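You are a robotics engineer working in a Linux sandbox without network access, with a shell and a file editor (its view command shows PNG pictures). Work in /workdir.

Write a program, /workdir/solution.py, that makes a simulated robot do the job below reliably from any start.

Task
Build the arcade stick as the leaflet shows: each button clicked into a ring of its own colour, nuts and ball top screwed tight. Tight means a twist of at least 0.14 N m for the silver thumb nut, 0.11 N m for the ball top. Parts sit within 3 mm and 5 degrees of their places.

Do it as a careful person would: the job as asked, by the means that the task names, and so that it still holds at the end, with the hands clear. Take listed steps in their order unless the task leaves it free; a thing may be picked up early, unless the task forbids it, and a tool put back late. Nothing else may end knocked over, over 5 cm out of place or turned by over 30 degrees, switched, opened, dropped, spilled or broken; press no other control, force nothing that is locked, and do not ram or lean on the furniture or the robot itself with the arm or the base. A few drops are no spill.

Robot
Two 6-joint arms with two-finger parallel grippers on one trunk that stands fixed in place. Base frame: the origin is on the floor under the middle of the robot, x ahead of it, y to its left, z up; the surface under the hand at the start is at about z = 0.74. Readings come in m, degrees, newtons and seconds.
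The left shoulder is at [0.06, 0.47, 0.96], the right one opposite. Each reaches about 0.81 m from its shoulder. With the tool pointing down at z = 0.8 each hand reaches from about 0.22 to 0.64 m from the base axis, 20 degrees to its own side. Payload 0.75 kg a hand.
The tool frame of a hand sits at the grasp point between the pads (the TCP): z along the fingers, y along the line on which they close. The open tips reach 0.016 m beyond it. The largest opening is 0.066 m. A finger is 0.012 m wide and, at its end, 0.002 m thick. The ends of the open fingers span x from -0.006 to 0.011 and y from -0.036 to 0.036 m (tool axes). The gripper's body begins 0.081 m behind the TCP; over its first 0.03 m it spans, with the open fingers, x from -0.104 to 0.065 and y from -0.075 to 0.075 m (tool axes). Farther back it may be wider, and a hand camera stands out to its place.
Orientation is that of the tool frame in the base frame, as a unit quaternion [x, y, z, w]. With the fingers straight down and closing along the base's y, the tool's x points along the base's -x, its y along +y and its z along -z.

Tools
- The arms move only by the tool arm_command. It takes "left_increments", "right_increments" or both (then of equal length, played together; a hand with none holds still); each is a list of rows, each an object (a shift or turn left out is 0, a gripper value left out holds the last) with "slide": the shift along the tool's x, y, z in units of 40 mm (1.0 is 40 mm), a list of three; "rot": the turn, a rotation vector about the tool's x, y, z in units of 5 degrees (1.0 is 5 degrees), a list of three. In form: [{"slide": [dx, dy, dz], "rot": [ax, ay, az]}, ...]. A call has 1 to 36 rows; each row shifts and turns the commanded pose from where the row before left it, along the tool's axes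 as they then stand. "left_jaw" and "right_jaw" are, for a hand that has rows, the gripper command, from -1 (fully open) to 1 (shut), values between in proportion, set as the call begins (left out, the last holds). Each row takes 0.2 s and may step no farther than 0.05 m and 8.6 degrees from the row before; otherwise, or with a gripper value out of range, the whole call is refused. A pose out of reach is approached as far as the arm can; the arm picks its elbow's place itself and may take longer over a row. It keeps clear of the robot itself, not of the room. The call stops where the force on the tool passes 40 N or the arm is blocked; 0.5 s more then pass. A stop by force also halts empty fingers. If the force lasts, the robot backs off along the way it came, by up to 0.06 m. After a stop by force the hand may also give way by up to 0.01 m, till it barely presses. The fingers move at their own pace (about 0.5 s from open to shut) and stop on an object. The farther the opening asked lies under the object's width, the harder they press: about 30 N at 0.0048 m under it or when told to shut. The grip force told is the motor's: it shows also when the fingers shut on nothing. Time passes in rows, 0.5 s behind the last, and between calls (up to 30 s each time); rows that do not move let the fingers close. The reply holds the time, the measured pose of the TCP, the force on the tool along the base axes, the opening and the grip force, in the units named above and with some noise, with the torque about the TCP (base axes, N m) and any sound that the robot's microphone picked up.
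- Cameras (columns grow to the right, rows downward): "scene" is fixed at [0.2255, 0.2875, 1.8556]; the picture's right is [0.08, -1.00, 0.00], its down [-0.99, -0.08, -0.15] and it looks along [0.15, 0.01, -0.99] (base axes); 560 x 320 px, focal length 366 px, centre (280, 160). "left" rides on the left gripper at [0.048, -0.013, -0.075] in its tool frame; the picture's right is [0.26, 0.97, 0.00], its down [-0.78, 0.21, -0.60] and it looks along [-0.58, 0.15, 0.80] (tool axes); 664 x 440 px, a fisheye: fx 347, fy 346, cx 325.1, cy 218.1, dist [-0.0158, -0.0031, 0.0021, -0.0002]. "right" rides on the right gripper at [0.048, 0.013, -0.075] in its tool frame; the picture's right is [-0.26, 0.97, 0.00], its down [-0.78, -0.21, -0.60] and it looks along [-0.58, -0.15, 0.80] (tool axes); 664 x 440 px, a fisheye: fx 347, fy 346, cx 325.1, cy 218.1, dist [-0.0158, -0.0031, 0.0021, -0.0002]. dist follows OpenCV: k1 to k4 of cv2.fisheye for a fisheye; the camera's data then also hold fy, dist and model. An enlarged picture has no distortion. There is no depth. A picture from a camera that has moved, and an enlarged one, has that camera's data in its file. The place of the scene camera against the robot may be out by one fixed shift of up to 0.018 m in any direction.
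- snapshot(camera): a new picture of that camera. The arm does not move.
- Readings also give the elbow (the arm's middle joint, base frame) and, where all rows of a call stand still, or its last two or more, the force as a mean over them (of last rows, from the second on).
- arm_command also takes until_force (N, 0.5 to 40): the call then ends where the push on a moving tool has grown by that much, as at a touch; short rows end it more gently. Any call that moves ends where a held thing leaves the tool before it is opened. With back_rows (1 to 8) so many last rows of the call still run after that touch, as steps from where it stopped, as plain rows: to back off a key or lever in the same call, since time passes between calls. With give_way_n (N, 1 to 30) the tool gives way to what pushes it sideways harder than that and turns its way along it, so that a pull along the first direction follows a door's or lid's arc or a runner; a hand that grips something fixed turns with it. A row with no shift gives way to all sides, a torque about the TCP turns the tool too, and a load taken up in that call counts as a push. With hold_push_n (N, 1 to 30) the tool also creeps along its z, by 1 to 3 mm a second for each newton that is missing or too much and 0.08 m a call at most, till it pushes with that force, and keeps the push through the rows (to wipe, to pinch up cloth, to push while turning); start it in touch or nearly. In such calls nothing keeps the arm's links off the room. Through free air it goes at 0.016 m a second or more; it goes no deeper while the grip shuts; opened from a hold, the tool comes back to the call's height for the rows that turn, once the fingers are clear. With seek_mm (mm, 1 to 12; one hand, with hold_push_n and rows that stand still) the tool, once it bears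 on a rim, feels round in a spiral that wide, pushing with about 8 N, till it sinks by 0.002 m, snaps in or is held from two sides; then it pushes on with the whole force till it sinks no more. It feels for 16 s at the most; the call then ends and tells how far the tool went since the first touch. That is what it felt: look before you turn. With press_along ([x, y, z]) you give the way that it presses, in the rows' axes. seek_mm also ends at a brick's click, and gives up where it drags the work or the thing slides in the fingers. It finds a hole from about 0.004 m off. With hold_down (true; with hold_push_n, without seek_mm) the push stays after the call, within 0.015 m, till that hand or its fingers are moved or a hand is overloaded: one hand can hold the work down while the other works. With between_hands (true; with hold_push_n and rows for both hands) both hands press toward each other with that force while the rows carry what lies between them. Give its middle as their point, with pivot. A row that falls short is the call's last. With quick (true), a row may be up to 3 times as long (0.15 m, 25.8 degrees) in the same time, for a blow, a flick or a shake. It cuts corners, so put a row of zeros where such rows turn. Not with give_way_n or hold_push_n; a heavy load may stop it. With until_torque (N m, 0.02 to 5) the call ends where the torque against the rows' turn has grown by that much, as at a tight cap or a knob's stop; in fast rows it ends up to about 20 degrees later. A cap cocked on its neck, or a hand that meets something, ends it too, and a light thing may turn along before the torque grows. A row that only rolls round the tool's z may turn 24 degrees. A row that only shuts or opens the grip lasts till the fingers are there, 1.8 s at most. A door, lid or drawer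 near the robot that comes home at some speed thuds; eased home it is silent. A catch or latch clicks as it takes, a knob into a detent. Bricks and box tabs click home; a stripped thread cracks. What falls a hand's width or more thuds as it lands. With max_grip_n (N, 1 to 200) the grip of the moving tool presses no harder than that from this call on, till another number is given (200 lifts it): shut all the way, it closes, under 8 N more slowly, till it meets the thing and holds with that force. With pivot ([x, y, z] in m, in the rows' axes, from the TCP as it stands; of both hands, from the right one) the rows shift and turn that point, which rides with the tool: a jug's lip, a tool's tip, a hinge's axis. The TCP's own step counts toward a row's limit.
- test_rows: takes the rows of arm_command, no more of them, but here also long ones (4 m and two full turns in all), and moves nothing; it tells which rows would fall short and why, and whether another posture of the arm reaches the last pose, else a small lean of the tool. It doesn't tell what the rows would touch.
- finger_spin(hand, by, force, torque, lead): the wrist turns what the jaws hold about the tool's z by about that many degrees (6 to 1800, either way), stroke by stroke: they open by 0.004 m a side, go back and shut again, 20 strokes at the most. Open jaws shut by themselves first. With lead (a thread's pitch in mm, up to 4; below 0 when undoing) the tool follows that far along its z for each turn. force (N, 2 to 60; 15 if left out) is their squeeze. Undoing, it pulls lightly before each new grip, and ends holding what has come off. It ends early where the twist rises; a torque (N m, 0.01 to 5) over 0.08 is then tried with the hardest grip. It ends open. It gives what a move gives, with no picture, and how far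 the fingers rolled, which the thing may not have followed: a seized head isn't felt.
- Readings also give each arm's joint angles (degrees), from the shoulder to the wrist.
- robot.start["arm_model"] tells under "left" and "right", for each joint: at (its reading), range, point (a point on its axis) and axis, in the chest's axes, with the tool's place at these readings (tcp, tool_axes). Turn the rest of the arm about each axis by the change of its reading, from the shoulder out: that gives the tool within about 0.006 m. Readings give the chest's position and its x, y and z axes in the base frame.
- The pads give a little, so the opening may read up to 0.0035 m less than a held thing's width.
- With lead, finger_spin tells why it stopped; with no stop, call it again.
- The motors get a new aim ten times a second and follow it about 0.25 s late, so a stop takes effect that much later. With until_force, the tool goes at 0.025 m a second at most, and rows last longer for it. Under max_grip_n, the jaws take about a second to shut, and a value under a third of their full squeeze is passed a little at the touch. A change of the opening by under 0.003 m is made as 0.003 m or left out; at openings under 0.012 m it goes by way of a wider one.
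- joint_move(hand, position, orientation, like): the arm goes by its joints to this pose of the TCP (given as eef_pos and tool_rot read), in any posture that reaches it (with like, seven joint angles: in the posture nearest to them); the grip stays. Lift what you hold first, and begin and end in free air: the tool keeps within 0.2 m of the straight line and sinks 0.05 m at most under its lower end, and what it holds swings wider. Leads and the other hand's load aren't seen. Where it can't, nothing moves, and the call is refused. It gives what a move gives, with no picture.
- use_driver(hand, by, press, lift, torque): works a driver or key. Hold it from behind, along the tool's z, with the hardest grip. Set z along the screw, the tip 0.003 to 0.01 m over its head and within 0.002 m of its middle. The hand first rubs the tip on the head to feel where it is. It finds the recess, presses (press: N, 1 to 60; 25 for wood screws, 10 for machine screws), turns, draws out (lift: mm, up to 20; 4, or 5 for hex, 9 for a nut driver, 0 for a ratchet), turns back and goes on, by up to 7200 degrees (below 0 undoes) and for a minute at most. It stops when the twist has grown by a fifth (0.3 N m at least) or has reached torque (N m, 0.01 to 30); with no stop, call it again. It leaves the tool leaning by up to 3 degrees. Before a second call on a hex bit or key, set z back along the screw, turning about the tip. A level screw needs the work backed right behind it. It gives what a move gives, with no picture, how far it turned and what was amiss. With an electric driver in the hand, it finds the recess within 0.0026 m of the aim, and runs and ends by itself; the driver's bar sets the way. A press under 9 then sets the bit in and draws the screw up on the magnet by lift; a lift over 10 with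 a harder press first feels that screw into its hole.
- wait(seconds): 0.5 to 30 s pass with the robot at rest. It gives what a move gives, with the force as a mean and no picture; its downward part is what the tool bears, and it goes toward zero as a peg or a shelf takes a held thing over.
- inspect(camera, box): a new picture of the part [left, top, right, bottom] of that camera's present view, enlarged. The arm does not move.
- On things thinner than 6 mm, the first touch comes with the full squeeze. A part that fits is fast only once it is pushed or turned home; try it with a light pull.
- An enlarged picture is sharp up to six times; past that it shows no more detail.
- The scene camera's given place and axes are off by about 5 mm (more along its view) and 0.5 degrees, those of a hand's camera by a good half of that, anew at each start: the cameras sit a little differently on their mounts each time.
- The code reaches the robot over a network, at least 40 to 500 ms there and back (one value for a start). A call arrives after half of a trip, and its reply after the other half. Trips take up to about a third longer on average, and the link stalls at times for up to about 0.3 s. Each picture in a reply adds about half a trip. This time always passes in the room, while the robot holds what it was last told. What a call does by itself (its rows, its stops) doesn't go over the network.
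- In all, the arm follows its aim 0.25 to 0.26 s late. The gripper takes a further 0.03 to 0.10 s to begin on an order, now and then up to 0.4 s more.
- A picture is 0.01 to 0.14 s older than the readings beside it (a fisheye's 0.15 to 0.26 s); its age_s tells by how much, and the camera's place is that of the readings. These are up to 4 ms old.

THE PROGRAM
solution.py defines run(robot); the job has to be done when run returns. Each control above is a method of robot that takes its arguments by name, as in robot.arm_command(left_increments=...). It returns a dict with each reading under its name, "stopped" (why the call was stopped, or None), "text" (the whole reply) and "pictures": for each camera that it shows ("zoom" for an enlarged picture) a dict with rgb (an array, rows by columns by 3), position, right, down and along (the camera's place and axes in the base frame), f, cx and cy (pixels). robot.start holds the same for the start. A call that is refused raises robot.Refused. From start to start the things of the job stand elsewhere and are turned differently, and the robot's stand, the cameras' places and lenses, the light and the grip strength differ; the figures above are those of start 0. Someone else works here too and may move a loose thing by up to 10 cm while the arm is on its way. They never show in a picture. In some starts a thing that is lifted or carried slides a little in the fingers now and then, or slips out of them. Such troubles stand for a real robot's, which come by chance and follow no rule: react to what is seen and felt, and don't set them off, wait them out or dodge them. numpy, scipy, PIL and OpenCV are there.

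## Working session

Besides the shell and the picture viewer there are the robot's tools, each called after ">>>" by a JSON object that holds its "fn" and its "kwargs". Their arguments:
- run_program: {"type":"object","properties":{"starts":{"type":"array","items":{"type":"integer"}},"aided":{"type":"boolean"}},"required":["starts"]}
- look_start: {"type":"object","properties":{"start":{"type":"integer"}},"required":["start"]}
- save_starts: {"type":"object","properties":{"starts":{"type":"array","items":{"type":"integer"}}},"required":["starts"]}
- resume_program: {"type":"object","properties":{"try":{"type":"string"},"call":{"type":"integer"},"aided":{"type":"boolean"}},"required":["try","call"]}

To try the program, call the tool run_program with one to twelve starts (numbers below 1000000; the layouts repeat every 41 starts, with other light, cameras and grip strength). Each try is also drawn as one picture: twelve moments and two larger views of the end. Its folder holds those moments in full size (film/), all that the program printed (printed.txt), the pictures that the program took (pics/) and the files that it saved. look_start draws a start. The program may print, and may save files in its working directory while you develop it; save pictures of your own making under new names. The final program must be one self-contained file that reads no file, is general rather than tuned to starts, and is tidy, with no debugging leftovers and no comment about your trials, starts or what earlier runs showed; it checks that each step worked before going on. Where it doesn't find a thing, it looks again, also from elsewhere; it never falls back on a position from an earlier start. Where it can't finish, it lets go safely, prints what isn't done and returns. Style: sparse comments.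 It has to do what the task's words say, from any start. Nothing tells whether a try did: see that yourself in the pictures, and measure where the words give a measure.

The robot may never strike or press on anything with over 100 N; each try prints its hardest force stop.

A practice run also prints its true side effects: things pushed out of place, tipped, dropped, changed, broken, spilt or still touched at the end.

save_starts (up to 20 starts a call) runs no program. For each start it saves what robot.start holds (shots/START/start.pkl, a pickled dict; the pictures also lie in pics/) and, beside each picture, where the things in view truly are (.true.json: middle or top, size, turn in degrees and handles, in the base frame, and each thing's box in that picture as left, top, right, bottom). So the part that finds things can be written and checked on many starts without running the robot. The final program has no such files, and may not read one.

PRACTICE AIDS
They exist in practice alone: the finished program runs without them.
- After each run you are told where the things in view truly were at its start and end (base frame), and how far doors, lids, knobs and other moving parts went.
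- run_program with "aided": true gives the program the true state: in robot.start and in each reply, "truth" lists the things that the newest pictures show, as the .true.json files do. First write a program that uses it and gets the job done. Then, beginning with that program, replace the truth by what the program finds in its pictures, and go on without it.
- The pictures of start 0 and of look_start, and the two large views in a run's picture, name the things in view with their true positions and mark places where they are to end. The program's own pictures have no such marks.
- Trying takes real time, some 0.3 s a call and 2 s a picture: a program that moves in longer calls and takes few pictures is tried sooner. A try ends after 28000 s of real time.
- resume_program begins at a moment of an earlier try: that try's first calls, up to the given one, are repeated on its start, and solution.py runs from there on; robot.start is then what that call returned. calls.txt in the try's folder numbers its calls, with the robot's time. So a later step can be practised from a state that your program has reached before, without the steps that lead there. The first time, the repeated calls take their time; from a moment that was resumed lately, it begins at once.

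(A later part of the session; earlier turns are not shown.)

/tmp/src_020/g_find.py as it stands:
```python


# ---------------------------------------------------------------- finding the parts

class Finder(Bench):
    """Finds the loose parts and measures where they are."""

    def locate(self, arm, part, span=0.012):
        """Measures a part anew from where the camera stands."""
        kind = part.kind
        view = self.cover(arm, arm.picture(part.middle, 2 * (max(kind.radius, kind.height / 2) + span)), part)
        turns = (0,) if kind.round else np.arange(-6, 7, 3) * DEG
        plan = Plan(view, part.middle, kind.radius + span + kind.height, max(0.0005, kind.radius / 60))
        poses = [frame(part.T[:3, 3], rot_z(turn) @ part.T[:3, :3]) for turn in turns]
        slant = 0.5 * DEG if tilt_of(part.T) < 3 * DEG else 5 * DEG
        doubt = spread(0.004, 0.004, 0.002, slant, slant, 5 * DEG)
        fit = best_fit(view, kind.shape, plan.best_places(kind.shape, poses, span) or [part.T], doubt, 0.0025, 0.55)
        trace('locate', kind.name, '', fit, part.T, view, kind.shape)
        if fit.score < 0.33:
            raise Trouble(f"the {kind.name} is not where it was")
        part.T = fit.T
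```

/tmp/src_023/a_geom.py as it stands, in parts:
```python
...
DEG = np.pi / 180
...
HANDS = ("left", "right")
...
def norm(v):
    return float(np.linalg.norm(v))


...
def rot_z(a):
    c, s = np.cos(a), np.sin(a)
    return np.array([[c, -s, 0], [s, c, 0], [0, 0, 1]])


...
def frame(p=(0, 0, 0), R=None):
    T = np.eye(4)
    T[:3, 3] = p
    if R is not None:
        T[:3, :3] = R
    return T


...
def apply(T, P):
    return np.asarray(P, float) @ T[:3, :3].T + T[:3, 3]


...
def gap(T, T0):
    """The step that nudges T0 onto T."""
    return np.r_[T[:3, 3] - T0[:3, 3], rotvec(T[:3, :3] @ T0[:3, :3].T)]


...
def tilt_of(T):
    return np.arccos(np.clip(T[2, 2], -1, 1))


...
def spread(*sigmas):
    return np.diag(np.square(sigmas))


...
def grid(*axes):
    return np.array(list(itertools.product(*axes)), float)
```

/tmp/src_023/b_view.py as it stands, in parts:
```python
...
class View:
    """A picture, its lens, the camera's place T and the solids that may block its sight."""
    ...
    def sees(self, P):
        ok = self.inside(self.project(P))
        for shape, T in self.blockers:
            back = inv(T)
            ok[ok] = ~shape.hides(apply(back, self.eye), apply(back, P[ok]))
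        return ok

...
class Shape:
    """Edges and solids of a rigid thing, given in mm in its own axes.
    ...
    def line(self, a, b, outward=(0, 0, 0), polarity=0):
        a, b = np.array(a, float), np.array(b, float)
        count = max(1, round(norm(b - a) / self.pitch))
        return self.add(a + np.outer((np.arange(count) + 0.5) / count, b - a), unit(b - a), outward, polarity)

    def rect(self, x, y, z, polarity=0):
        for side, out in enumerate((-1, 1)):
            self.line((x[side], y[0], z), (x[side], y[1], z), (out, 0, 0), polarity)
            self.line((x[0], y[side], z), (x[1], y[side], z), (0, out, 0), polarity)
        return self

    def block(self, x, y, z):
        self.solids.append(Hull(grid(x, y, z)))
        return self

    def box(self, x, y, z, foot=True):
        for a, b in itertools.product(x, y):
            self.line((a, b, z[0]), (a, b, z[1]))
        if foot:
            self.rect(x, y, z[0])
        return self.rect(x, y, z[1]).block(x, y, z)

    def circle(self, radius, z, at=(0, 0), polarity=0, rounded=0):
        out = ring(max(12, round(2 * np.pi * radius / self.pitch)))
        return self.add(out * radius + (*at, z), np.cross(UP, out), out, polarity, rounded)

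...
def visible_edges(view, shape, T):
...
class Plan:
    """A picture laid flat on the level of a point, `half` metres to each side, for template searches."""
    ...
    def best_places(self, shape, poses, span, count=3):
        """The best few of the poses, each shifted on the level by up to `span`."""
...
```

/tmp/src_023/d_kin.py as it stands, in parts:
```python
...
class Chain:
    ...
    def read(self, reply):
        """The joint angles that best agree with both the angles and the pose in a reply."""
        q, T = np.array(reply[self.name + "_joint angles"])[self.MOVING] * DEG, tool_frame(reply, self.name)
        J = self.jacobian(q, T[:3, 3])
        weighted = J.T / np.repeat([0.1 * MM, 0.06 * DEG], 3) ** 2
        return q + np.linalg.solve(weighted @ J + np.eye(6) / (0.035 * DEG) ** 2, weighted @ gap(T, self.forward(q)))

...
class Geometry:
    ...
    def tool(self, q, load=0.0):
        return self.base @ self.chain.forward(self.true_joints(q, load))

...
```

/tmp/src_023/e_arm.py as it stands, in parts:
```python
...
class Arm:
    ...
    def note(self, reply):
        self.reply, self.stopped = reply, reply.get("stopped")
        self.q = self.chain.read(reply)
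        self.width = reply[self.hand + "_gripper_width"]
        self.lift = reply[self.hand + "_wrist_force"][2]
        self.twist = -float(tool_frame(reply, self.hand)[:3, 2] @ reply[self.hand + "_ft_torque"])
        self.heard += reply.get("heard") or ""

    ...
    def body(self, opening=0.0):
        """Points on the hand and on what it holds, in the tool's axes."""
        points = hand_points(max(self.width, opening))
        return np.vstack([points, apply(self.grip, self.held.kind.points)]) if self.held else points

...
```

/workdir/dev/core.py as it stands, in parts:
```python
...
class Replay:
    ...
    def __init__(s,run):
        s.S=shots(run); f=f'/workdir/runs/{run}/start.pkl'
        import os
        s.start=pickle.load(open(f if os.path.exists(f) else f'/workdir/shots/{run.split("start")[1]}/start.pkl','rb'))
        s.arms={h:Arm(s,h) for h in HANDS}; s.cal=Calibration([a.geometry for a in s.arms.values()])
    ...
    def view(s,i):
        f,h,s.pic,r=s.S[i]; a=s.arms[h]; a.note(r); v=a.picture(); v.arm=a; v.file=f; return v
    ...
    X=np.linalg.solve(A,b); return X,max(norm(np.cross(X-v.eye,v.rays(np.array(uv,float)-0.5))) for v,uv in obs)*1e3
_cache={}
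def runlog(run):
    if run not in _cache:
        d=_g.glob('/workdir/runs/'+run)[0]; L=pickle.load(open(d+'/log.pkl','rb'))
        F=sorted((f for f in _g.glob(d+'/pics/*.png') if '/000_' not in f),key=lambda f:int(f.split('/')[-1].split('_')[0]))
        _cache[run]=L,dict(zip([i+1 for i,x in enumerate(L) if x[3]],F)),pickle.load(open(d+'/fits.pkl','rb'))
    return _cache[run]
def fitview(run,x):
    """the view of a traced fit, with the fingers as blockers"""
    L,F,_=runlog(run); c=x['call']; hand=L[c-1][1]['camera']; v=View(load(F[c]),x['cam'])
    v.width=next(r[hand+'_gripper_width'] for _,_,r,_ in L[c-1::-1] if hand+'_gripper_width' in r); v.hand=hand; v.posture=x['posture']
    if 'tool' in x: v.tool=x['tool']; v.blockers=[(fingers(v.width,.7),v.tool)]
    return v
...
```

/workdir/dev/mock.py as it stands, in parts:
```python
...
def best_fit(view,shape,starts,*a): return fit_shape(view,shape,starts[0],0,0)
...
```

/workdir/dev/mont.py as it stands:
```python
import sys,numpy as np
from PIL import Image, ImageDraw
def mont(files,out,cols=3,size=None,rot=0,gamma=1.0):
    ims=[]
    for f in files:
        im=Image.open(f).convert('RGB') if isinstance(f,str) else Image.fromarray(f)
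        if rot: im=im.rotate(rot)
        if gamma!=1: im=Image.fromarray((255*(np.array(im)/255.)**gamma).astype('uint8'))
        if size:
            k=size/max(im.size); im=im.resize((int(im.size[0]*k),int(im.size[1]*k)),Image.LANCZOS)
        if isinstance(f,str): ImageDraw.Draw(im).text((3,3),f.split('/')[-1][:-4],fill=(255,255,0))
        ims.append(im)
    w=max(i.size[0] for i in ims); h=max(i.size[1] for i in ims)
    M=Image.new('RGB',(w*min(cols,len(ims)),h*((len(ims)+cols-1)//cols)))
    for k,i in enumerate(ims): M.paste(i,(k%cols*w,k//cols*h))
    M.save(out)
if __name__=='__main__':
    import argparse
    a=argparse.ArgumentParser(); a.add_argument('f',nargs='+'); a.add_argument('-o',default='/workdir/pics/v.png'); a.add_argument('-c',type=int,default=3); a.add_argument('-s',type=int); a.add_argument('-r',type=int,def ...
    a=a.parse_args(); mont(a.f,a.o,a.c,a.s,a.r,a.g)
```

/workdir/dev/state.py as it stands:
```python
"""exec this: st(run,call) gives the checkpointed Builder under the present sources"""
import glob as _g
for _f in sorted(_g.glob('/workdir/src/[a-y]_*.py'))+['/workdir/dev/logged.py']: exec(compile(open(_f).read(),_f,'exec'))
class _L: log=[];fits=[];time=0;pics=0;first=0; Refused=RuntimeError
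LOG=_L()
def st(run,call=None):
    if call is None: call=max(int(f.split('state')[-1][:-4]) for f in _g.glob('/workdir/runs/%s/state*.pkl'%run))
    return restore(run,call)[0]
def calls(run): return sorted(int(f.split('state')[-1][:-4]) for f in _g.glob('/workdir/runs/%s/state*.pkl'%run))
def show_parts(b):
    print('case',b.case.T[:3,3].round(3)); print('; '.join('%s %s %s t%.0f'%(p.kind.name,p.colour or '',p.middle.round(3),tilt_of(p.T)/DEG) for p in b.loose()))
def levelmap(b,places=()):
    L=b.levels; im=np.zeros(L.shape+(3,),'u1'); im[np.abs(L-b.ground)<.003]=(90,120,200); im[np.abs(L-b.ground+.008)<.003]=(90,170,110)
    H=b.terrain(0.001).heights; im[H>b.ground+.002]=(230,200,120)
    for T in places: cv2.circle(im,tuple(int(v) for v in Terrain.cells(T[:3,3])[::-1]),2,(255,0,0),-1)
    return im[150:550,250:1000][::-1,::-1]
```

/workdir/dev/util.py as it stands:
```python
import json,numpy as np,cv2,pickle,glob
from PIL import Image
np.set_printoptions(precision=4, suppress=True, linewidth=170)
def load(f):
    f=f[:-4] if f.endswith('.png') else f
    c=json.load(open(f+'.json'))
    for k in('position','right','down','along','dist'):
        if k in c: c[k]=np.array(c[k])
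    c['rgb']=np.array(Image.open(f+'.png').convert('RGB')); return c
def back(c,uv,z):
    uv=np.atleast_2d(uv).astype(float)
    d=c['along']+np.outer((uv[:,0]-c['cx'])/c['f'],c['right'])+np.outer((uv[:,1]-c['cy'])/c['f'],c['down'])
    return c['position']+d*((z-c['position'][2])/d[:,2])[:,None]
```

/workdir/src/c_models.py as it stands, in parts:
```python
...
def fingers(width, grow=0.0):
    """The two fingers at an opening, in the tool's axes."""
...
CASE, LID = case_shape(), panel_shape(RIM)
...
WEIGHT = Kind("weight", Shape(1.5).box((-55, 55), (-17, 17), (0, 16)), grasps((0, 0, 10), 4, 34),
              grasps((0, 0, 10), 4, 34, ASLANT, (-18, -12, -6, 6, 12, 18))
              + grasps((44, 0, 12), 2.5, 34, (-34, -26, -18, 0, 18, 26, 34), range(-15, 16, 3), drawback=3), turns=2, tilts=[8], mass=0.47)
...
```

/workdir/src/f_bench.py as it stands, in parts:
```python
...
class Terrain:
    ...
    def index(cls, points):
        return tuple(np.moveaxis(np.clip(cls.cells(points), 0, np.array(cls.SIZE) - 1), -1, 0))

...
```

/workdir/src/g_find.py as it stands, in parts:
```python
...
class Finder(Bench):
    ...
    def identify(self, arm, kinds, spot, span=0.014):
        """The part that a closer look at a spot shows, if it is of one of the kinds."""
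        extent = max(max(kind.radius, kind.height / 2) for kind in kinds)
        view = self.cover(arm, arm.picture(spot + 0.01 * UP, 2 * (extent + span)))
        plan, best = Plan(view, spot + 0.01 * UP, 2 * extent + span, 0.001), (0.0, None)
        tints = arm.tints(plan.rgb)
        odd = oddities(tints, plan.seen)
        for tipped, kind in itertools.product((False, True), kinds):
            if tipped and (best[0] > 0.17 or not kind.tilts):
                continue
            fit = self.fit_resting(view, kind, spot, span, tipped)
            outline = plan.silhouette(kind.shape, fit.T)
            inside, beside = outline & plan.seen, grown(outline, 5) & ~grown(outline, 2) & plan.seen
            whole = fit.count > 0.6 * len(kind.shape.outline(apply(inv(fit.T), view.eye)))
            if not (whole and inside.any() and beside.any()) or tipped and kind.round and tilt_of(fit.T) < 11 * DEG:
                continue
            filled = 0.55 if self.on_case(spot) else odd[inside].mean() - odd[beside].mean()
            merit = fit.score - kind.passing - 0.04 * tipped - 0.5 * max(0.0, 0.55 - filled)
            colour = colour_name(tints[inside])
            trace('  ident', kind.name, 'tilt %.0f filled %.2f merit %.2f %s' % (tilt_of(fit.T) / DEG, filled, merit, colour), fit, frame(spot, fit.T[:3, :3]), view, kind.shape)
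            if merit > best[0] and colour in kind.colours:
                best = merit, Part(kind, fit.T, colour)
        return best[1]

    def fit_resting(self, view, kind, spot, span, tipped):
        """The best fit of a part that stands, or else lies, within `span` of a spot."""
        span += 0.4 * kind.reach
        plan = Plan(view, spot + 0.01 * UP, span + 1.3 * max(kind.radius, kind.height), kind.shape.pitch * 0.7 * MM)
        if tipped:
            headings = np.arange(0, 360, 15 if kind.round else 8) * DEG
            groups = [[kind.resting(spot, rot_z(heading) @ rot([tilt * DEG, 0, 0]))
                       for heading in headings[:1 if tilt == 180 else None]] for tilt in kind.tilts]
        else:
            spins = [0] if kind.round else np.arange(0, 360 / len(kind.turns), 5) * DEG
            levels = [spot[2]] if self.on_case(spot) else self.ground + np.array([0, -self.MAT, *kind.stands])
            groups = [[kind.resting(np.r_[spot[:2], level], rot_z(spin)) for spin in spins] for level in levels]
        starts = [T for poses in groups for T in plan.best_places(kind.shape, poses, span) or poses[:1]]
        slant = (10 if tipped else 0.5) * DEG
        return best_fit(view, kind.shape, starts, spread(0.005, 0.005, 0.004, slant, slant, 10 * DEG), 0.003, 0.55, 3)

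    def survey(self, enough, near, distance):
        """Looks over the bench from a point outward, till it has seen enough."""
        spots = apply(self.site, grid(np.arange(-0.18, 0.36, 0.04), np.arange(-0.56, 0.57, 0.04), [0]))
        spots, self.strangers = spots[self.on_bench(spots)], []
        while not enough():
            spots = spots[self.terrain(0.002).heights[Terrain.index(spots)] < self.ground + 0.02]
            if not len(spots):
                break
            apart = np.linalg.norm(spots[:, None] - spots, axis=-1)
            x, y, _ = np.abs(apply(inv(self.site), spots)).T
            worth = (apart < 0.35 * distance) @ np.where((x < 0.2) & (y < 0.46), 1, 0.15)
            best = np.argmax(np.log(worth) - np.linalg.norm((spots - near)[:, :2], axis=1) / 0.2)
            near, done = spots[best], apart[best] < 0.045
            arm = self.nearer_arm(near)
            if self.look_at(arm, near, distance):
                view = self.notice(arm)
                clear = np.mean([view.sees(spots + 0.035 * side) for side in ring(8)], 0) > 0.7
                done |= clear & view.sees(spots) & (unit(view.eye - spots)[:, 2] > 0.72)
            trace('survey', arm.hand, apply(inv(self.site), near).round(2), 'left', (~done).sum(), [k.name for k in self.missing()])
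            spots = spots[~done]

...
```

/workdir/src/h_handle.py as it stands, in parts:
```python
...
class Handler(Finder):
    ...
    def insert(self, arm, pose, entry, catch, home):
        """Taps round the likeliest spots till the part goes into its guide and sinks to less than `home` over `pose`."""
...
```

```bash
cd /workdir; cat >> dev/state.py <<'E'
import sys; sys.path.insert(0,'/workdir/dev')
from util import load as _load
from mont import mont
def views(run,b,kinds=('snapshot',),upto=10**9):
    """(call, arm, View) of a run's hand pictures under b's calibration"""
    d='/workdir/runs/'+run; L=pickle.load(open(d+'/log.pkl','rb')); F=sorted((f for f in _g.glob(d+'/pics/*.png') if '/000_' not in f),key=lambda f:int(f.split('/')[-1].split('_')[0])); k=-1
    for i,(n,kw,r,p) in enumerate(L[:upto]):
        if 'left_eef_pos' in r: last=r
        k+=bool(p)
        if n in kinds and kw['camera'] in HANDS:
            a=b.arms[HANDS.index(kw['camera'])]; a.note(last); T=a.geometry.tool(a.q); v=View(_load(F[k]),T@a.geometry.mount,[(fingers(a.width,.7),T)]); v.posture=a.q,0.; v.tool=T; yield i+1,a,v
def draw(view,items,k=1,gamma=0.7):
    im=(255*(view.rgb/255.)**gamma).astype('u1'); im=cv2.resize(im,None,fx=k,fy=k,interpolation=cv2.INTER_CUBIC)
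    for i,(sh,T) in enumerate(items):
        for u in visible_edges(view,sh,T)[1]: cv2.circle(im,tuple(np.round(((u+0.5)*k-0.5)*16).astype(int)),20,[(255,0,255),(0,255,255),(255,255,0)][i%3],-1,cv2.LINE_AA,4)
    return im
E
cat > /tmp/e.py <<'E'
exec(open('/workdir/dev/state.py').read())
def easel(W=215,slope=.6,h=100):
    s=Shape(4).line((0,-W,0),(0,W,0),(-1,0,0),1)
    for k in (-1,1): s.line((0,k*W,0),(slope*h,k*W,h),(0,k,0),1)
    return s
E_=easel(); ims=[]
for n in (3,5,6,12,13,17):
    run='025_start%d'%n; b=st(run,calls(run)[0]); g=b.site@frame([.25,0,-.008]); best=[]
    for c,a,v in views(run,b,upto=calls(run)[0]):
        P=apply(g,grid([0],np.arange(-.35,.35,.01),[0])); best.append((v.sees(P).mean(),c,v))
    _,c,v=max(best,key=lambda x:x[0]); plan=Plan(v,g[:3,3],(.2,.5),.004)
    poses=[g@frame([0,y,0],rot_z(t*DEG)) for y in np.arange(-.15,.16,.05) for t in range(-16,17,2)]
    S=plan.best_places(E_,poses,.07); f=best_fit(v,E_,S,spread(.02,.02,.003,.5*DEG,10*DEG,5*DEG),.012,.6,10)
    print(n,c,'%.2f'%max(x[0] for x in best),'%.2f'%f.score,f.count,gap(f.T,g)*_U); ims.append(draw(v,[(E_,f.T)]))
mont(ims,'/workdir/pics/v.png',3,600)
E
time python3 /tmp/e.py
```

```text
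3 26 0.70 0.95 112 [  11.2621 -107.9489   -1.6042   -0.2671   -0.9137    6.0808]
5 9 0.76 0.93 166 [  5.9534 -45.3451  -0.3204   0.0563  -0.9251   3.0705]
6 23 0.67 0.90 131 [-26.9436  -8.2382  -2.521   -0.2619  -0.6692  -0.0329]
12 129 0.79 0.98 149 [-13.5512  99.6872  -2.4989   0.0383  -0.8972   3.654 ]
13 26 0.66 0.34 126 [ -52.0813 -111.0194   -0.0595   -0.1175   -3.1113   -1.526 ]
17 9 0.76 0.24 166 [ 45.0217 -60.4119   0.5693  -0.9378  -6.6747  17.7068]
real	0m4.315s
user	0m4.289s
sys	0m0.096s
```

View /workdir/pics/v.png

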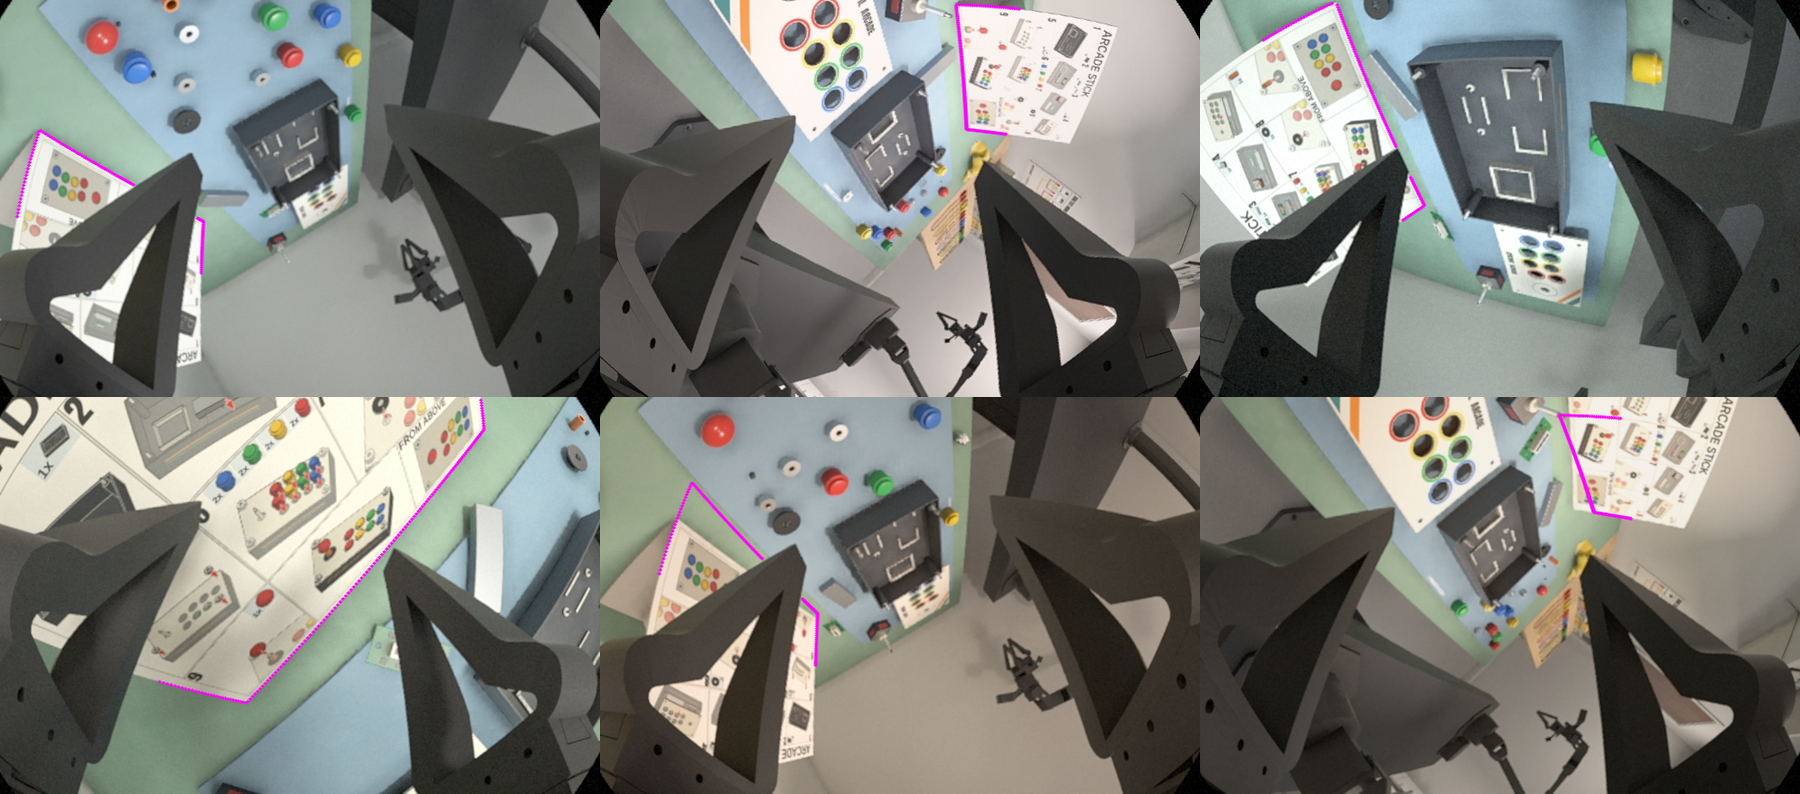

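```bash
cd /workdir; cat > /tmp/wv.py <<'E'
exec(open('/workdir/dev/state.py').read()); exec(open('/workdir/dev/core.py').read().split('_cache={}')[1].join(['_cache={}','']).replace('load(F','_load(F'))
import os,inspect as _i,re
def shape(foot,dense):
    s=Shape(1.5)
    if foot: s.box((-55,55),(-17,17),(0,16))
    else: s.rect((-55,55),(-17,17),16).block((-55,55),(-17,17),(0,16))
    s.pitch=1.5/dense if dense else 1.5
    for x in (-55,55) if dense else (): s.line((x,-17,16),(x,17,16))
    s.pitch=1.5; return s
src=open('/workdir/src/g_find.py').read(); i=src.index('    def fit_resting'); body=src[i:src.index('    def survey')]
def variant(zs):
    import textwrap; g=dict(globals()); exec(textwrap.dedent(body.replace('spread(0.005, 0.005, 0.004,','spread(0.005, 0.005, %g,'%zs)),g); return g['fit_resting']
V=[('cur',shape(1,0),variant(.004)),('foot d2 z1',shape(1,2),variant(.001)),('top d1 z4',shape(0,1),variant(.004)),('top d1 z1',shape(0,1),variant(.001))]
for d in sorted(_g.glob('/workdir/runs/02[235]_*'))[int(sys.argv[1])::2]:
    run=d.split('/')[-1]; tr=pickle.load(open(d+'/start.pkl','rb'))['truth']
    w=[t for t in tr if 'weight' in t['name']][0]; pc=np.array([t for t in tr if 'panel' in t['name']][0]['centre'])+[.035,-.3,-.022]
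    b=st(run,calls(run)[0 if run[:3]!='022' else 1]); true=np.array(w['centre'])-[0,0,.008]+b.site[:3,3]-pc
    X=[x for x in runlog(run)[2] if x['what']=='weight' and 'ident' in x['tag'] and norm(x['T0'][:2,3]-true[:2])<.04 and tilt_of(x['T'])<.03][:1]
    for x in X:
        v=fitview(run,x); v.blockers+=[(CASE,b.site)]; out=[]
        for name,sh,fr in V:
            WEIGHT.shape=sh; f=fr(b,v,WEIGHT,x['T0'][:3,3],.014,False); e=(f.T[:3,3]-true)@f.T[:3,:3]*1e3
            out.append('%.2f %5.1f %4.1f %5.1f'%(f.score,*e))
        print(run[1:3],run[9:].ljust(2),'%3d'%x['count'] if 'count' in x else len(x['uv']),' | '.join(out))
E
(python3 /tmp/wv.py 0 > /tmp/o0 2>&1 & python3 /tmp/wv.py 1 > /tmp/o1 2>&1; wait); cat /tmp/o0 /tmp/o1 | cut -c1-140
```

```text
Traceback (most recent call last):
  File "/tmp/wv.py", line 17, in <module>
    b=st(run,calls(run)[0 if run[:3]!='022' else 1]); true=np.array(w['centre'])-[0,0,.008]+b.site[:3,3]-pc
             ~~~~~~~~~~^^^^^^^^^^^^^^^^^^^^^^^^^^^^
IndexError: list index out of range
22 12 233 0.77  -1.7  0.4  -5.0 | 0.56  -1.8  0.4  -6.2 | 0.96  -1.7  0.3  -5.0 | 0.93  -1.9  0.4  -5.5
22 14 321 0.56  -1.0 -3.2  -1.4 | 0.63  -1.2 -3.1  -0.9 | 0.76  -1.4 -2.9  -0.6 | 0.77  -1.5 -2.9  -0.4
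22 18 252 0.75  -0.0 -1.0  -5.1 | 0.70  -0.0 -1.1  -5.4 | 0.85  -0.0 -1.0  -5.2 | 0.79   0.1 -1.8  -7.3
22 6  241 0.78  -4.9 -5.3  -9.5 | 0.76  -4.5 -5.0  -8.8 | 0.91  -4.8 -6.0 -10.7 | 0.85  -3.8 -5.1  -8.9
23 3  322 0.76  -3.1  0.8  -6.1 | 0.74  -3.5  0.9  -7.1 | 0.94  -1.6 -0.1  -4.0 | 0.76  -1.0 -0.2  -2.9
25 12 193 0.63  -0.9 -1.8  -4.1 | 0.55  -1.4 -3.3  -7.0 | 0.84  -0.8 -2.0  -4.3 | 0.79  -1.3 -3.2  -6.9
25 17 303 0.64  -0.9 -0.7  -2.1 | 0.62  -0.8 -0.5  -1.7 | 0.96  -1.9 -2.3  -4.6 | 0.79  -1.9 -3.6  -7.1
25 3  322 0.76  -7.4  0.6 -12.6 | 0.70  -0.8 -0.4  -2.0 | 0.95  -1.7 -0.3  -4.0 | 0.77  -1.2 -0.3  -2.9
25 6  302 0.70  -4.0 -3.3  -4.5 | 0.70   0.1 -1.7  -0.4 | 0.79  -1.5 -2.3  -2.3 | 0.72  -0.5 -1.8  -1.1
```

```bash
cd /workdir; ls; wc -l src/*; cat dev/build.sh
```

```text
__pycache__
dev
pics
runs
shots
solution.py
src
start0
   130 src/a_geom.py
   356 src/b_view.py
   177 src/c_models.py
   190 src/d_kin.py
   230 src/e_arm.py
   242 src/f_bench.py
   227 src/g_find.py
   324 src/h_handle.py
   264 src/i_build.py
    12 src/z_main.py
  2152 total
#!/bin/bash
# build.sh [test file]: concatenates src (and a dev test) into solution.py
cd /workdir; cat src/[a-y]_*.py > solution.py
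if [ -n "$1" ]; then cat dev/logged.py "$1" >> solution.py; else cat src/z_*.py >> solution.py; fi
python3 -m py_compile solution.py && wc -l solution.py
```

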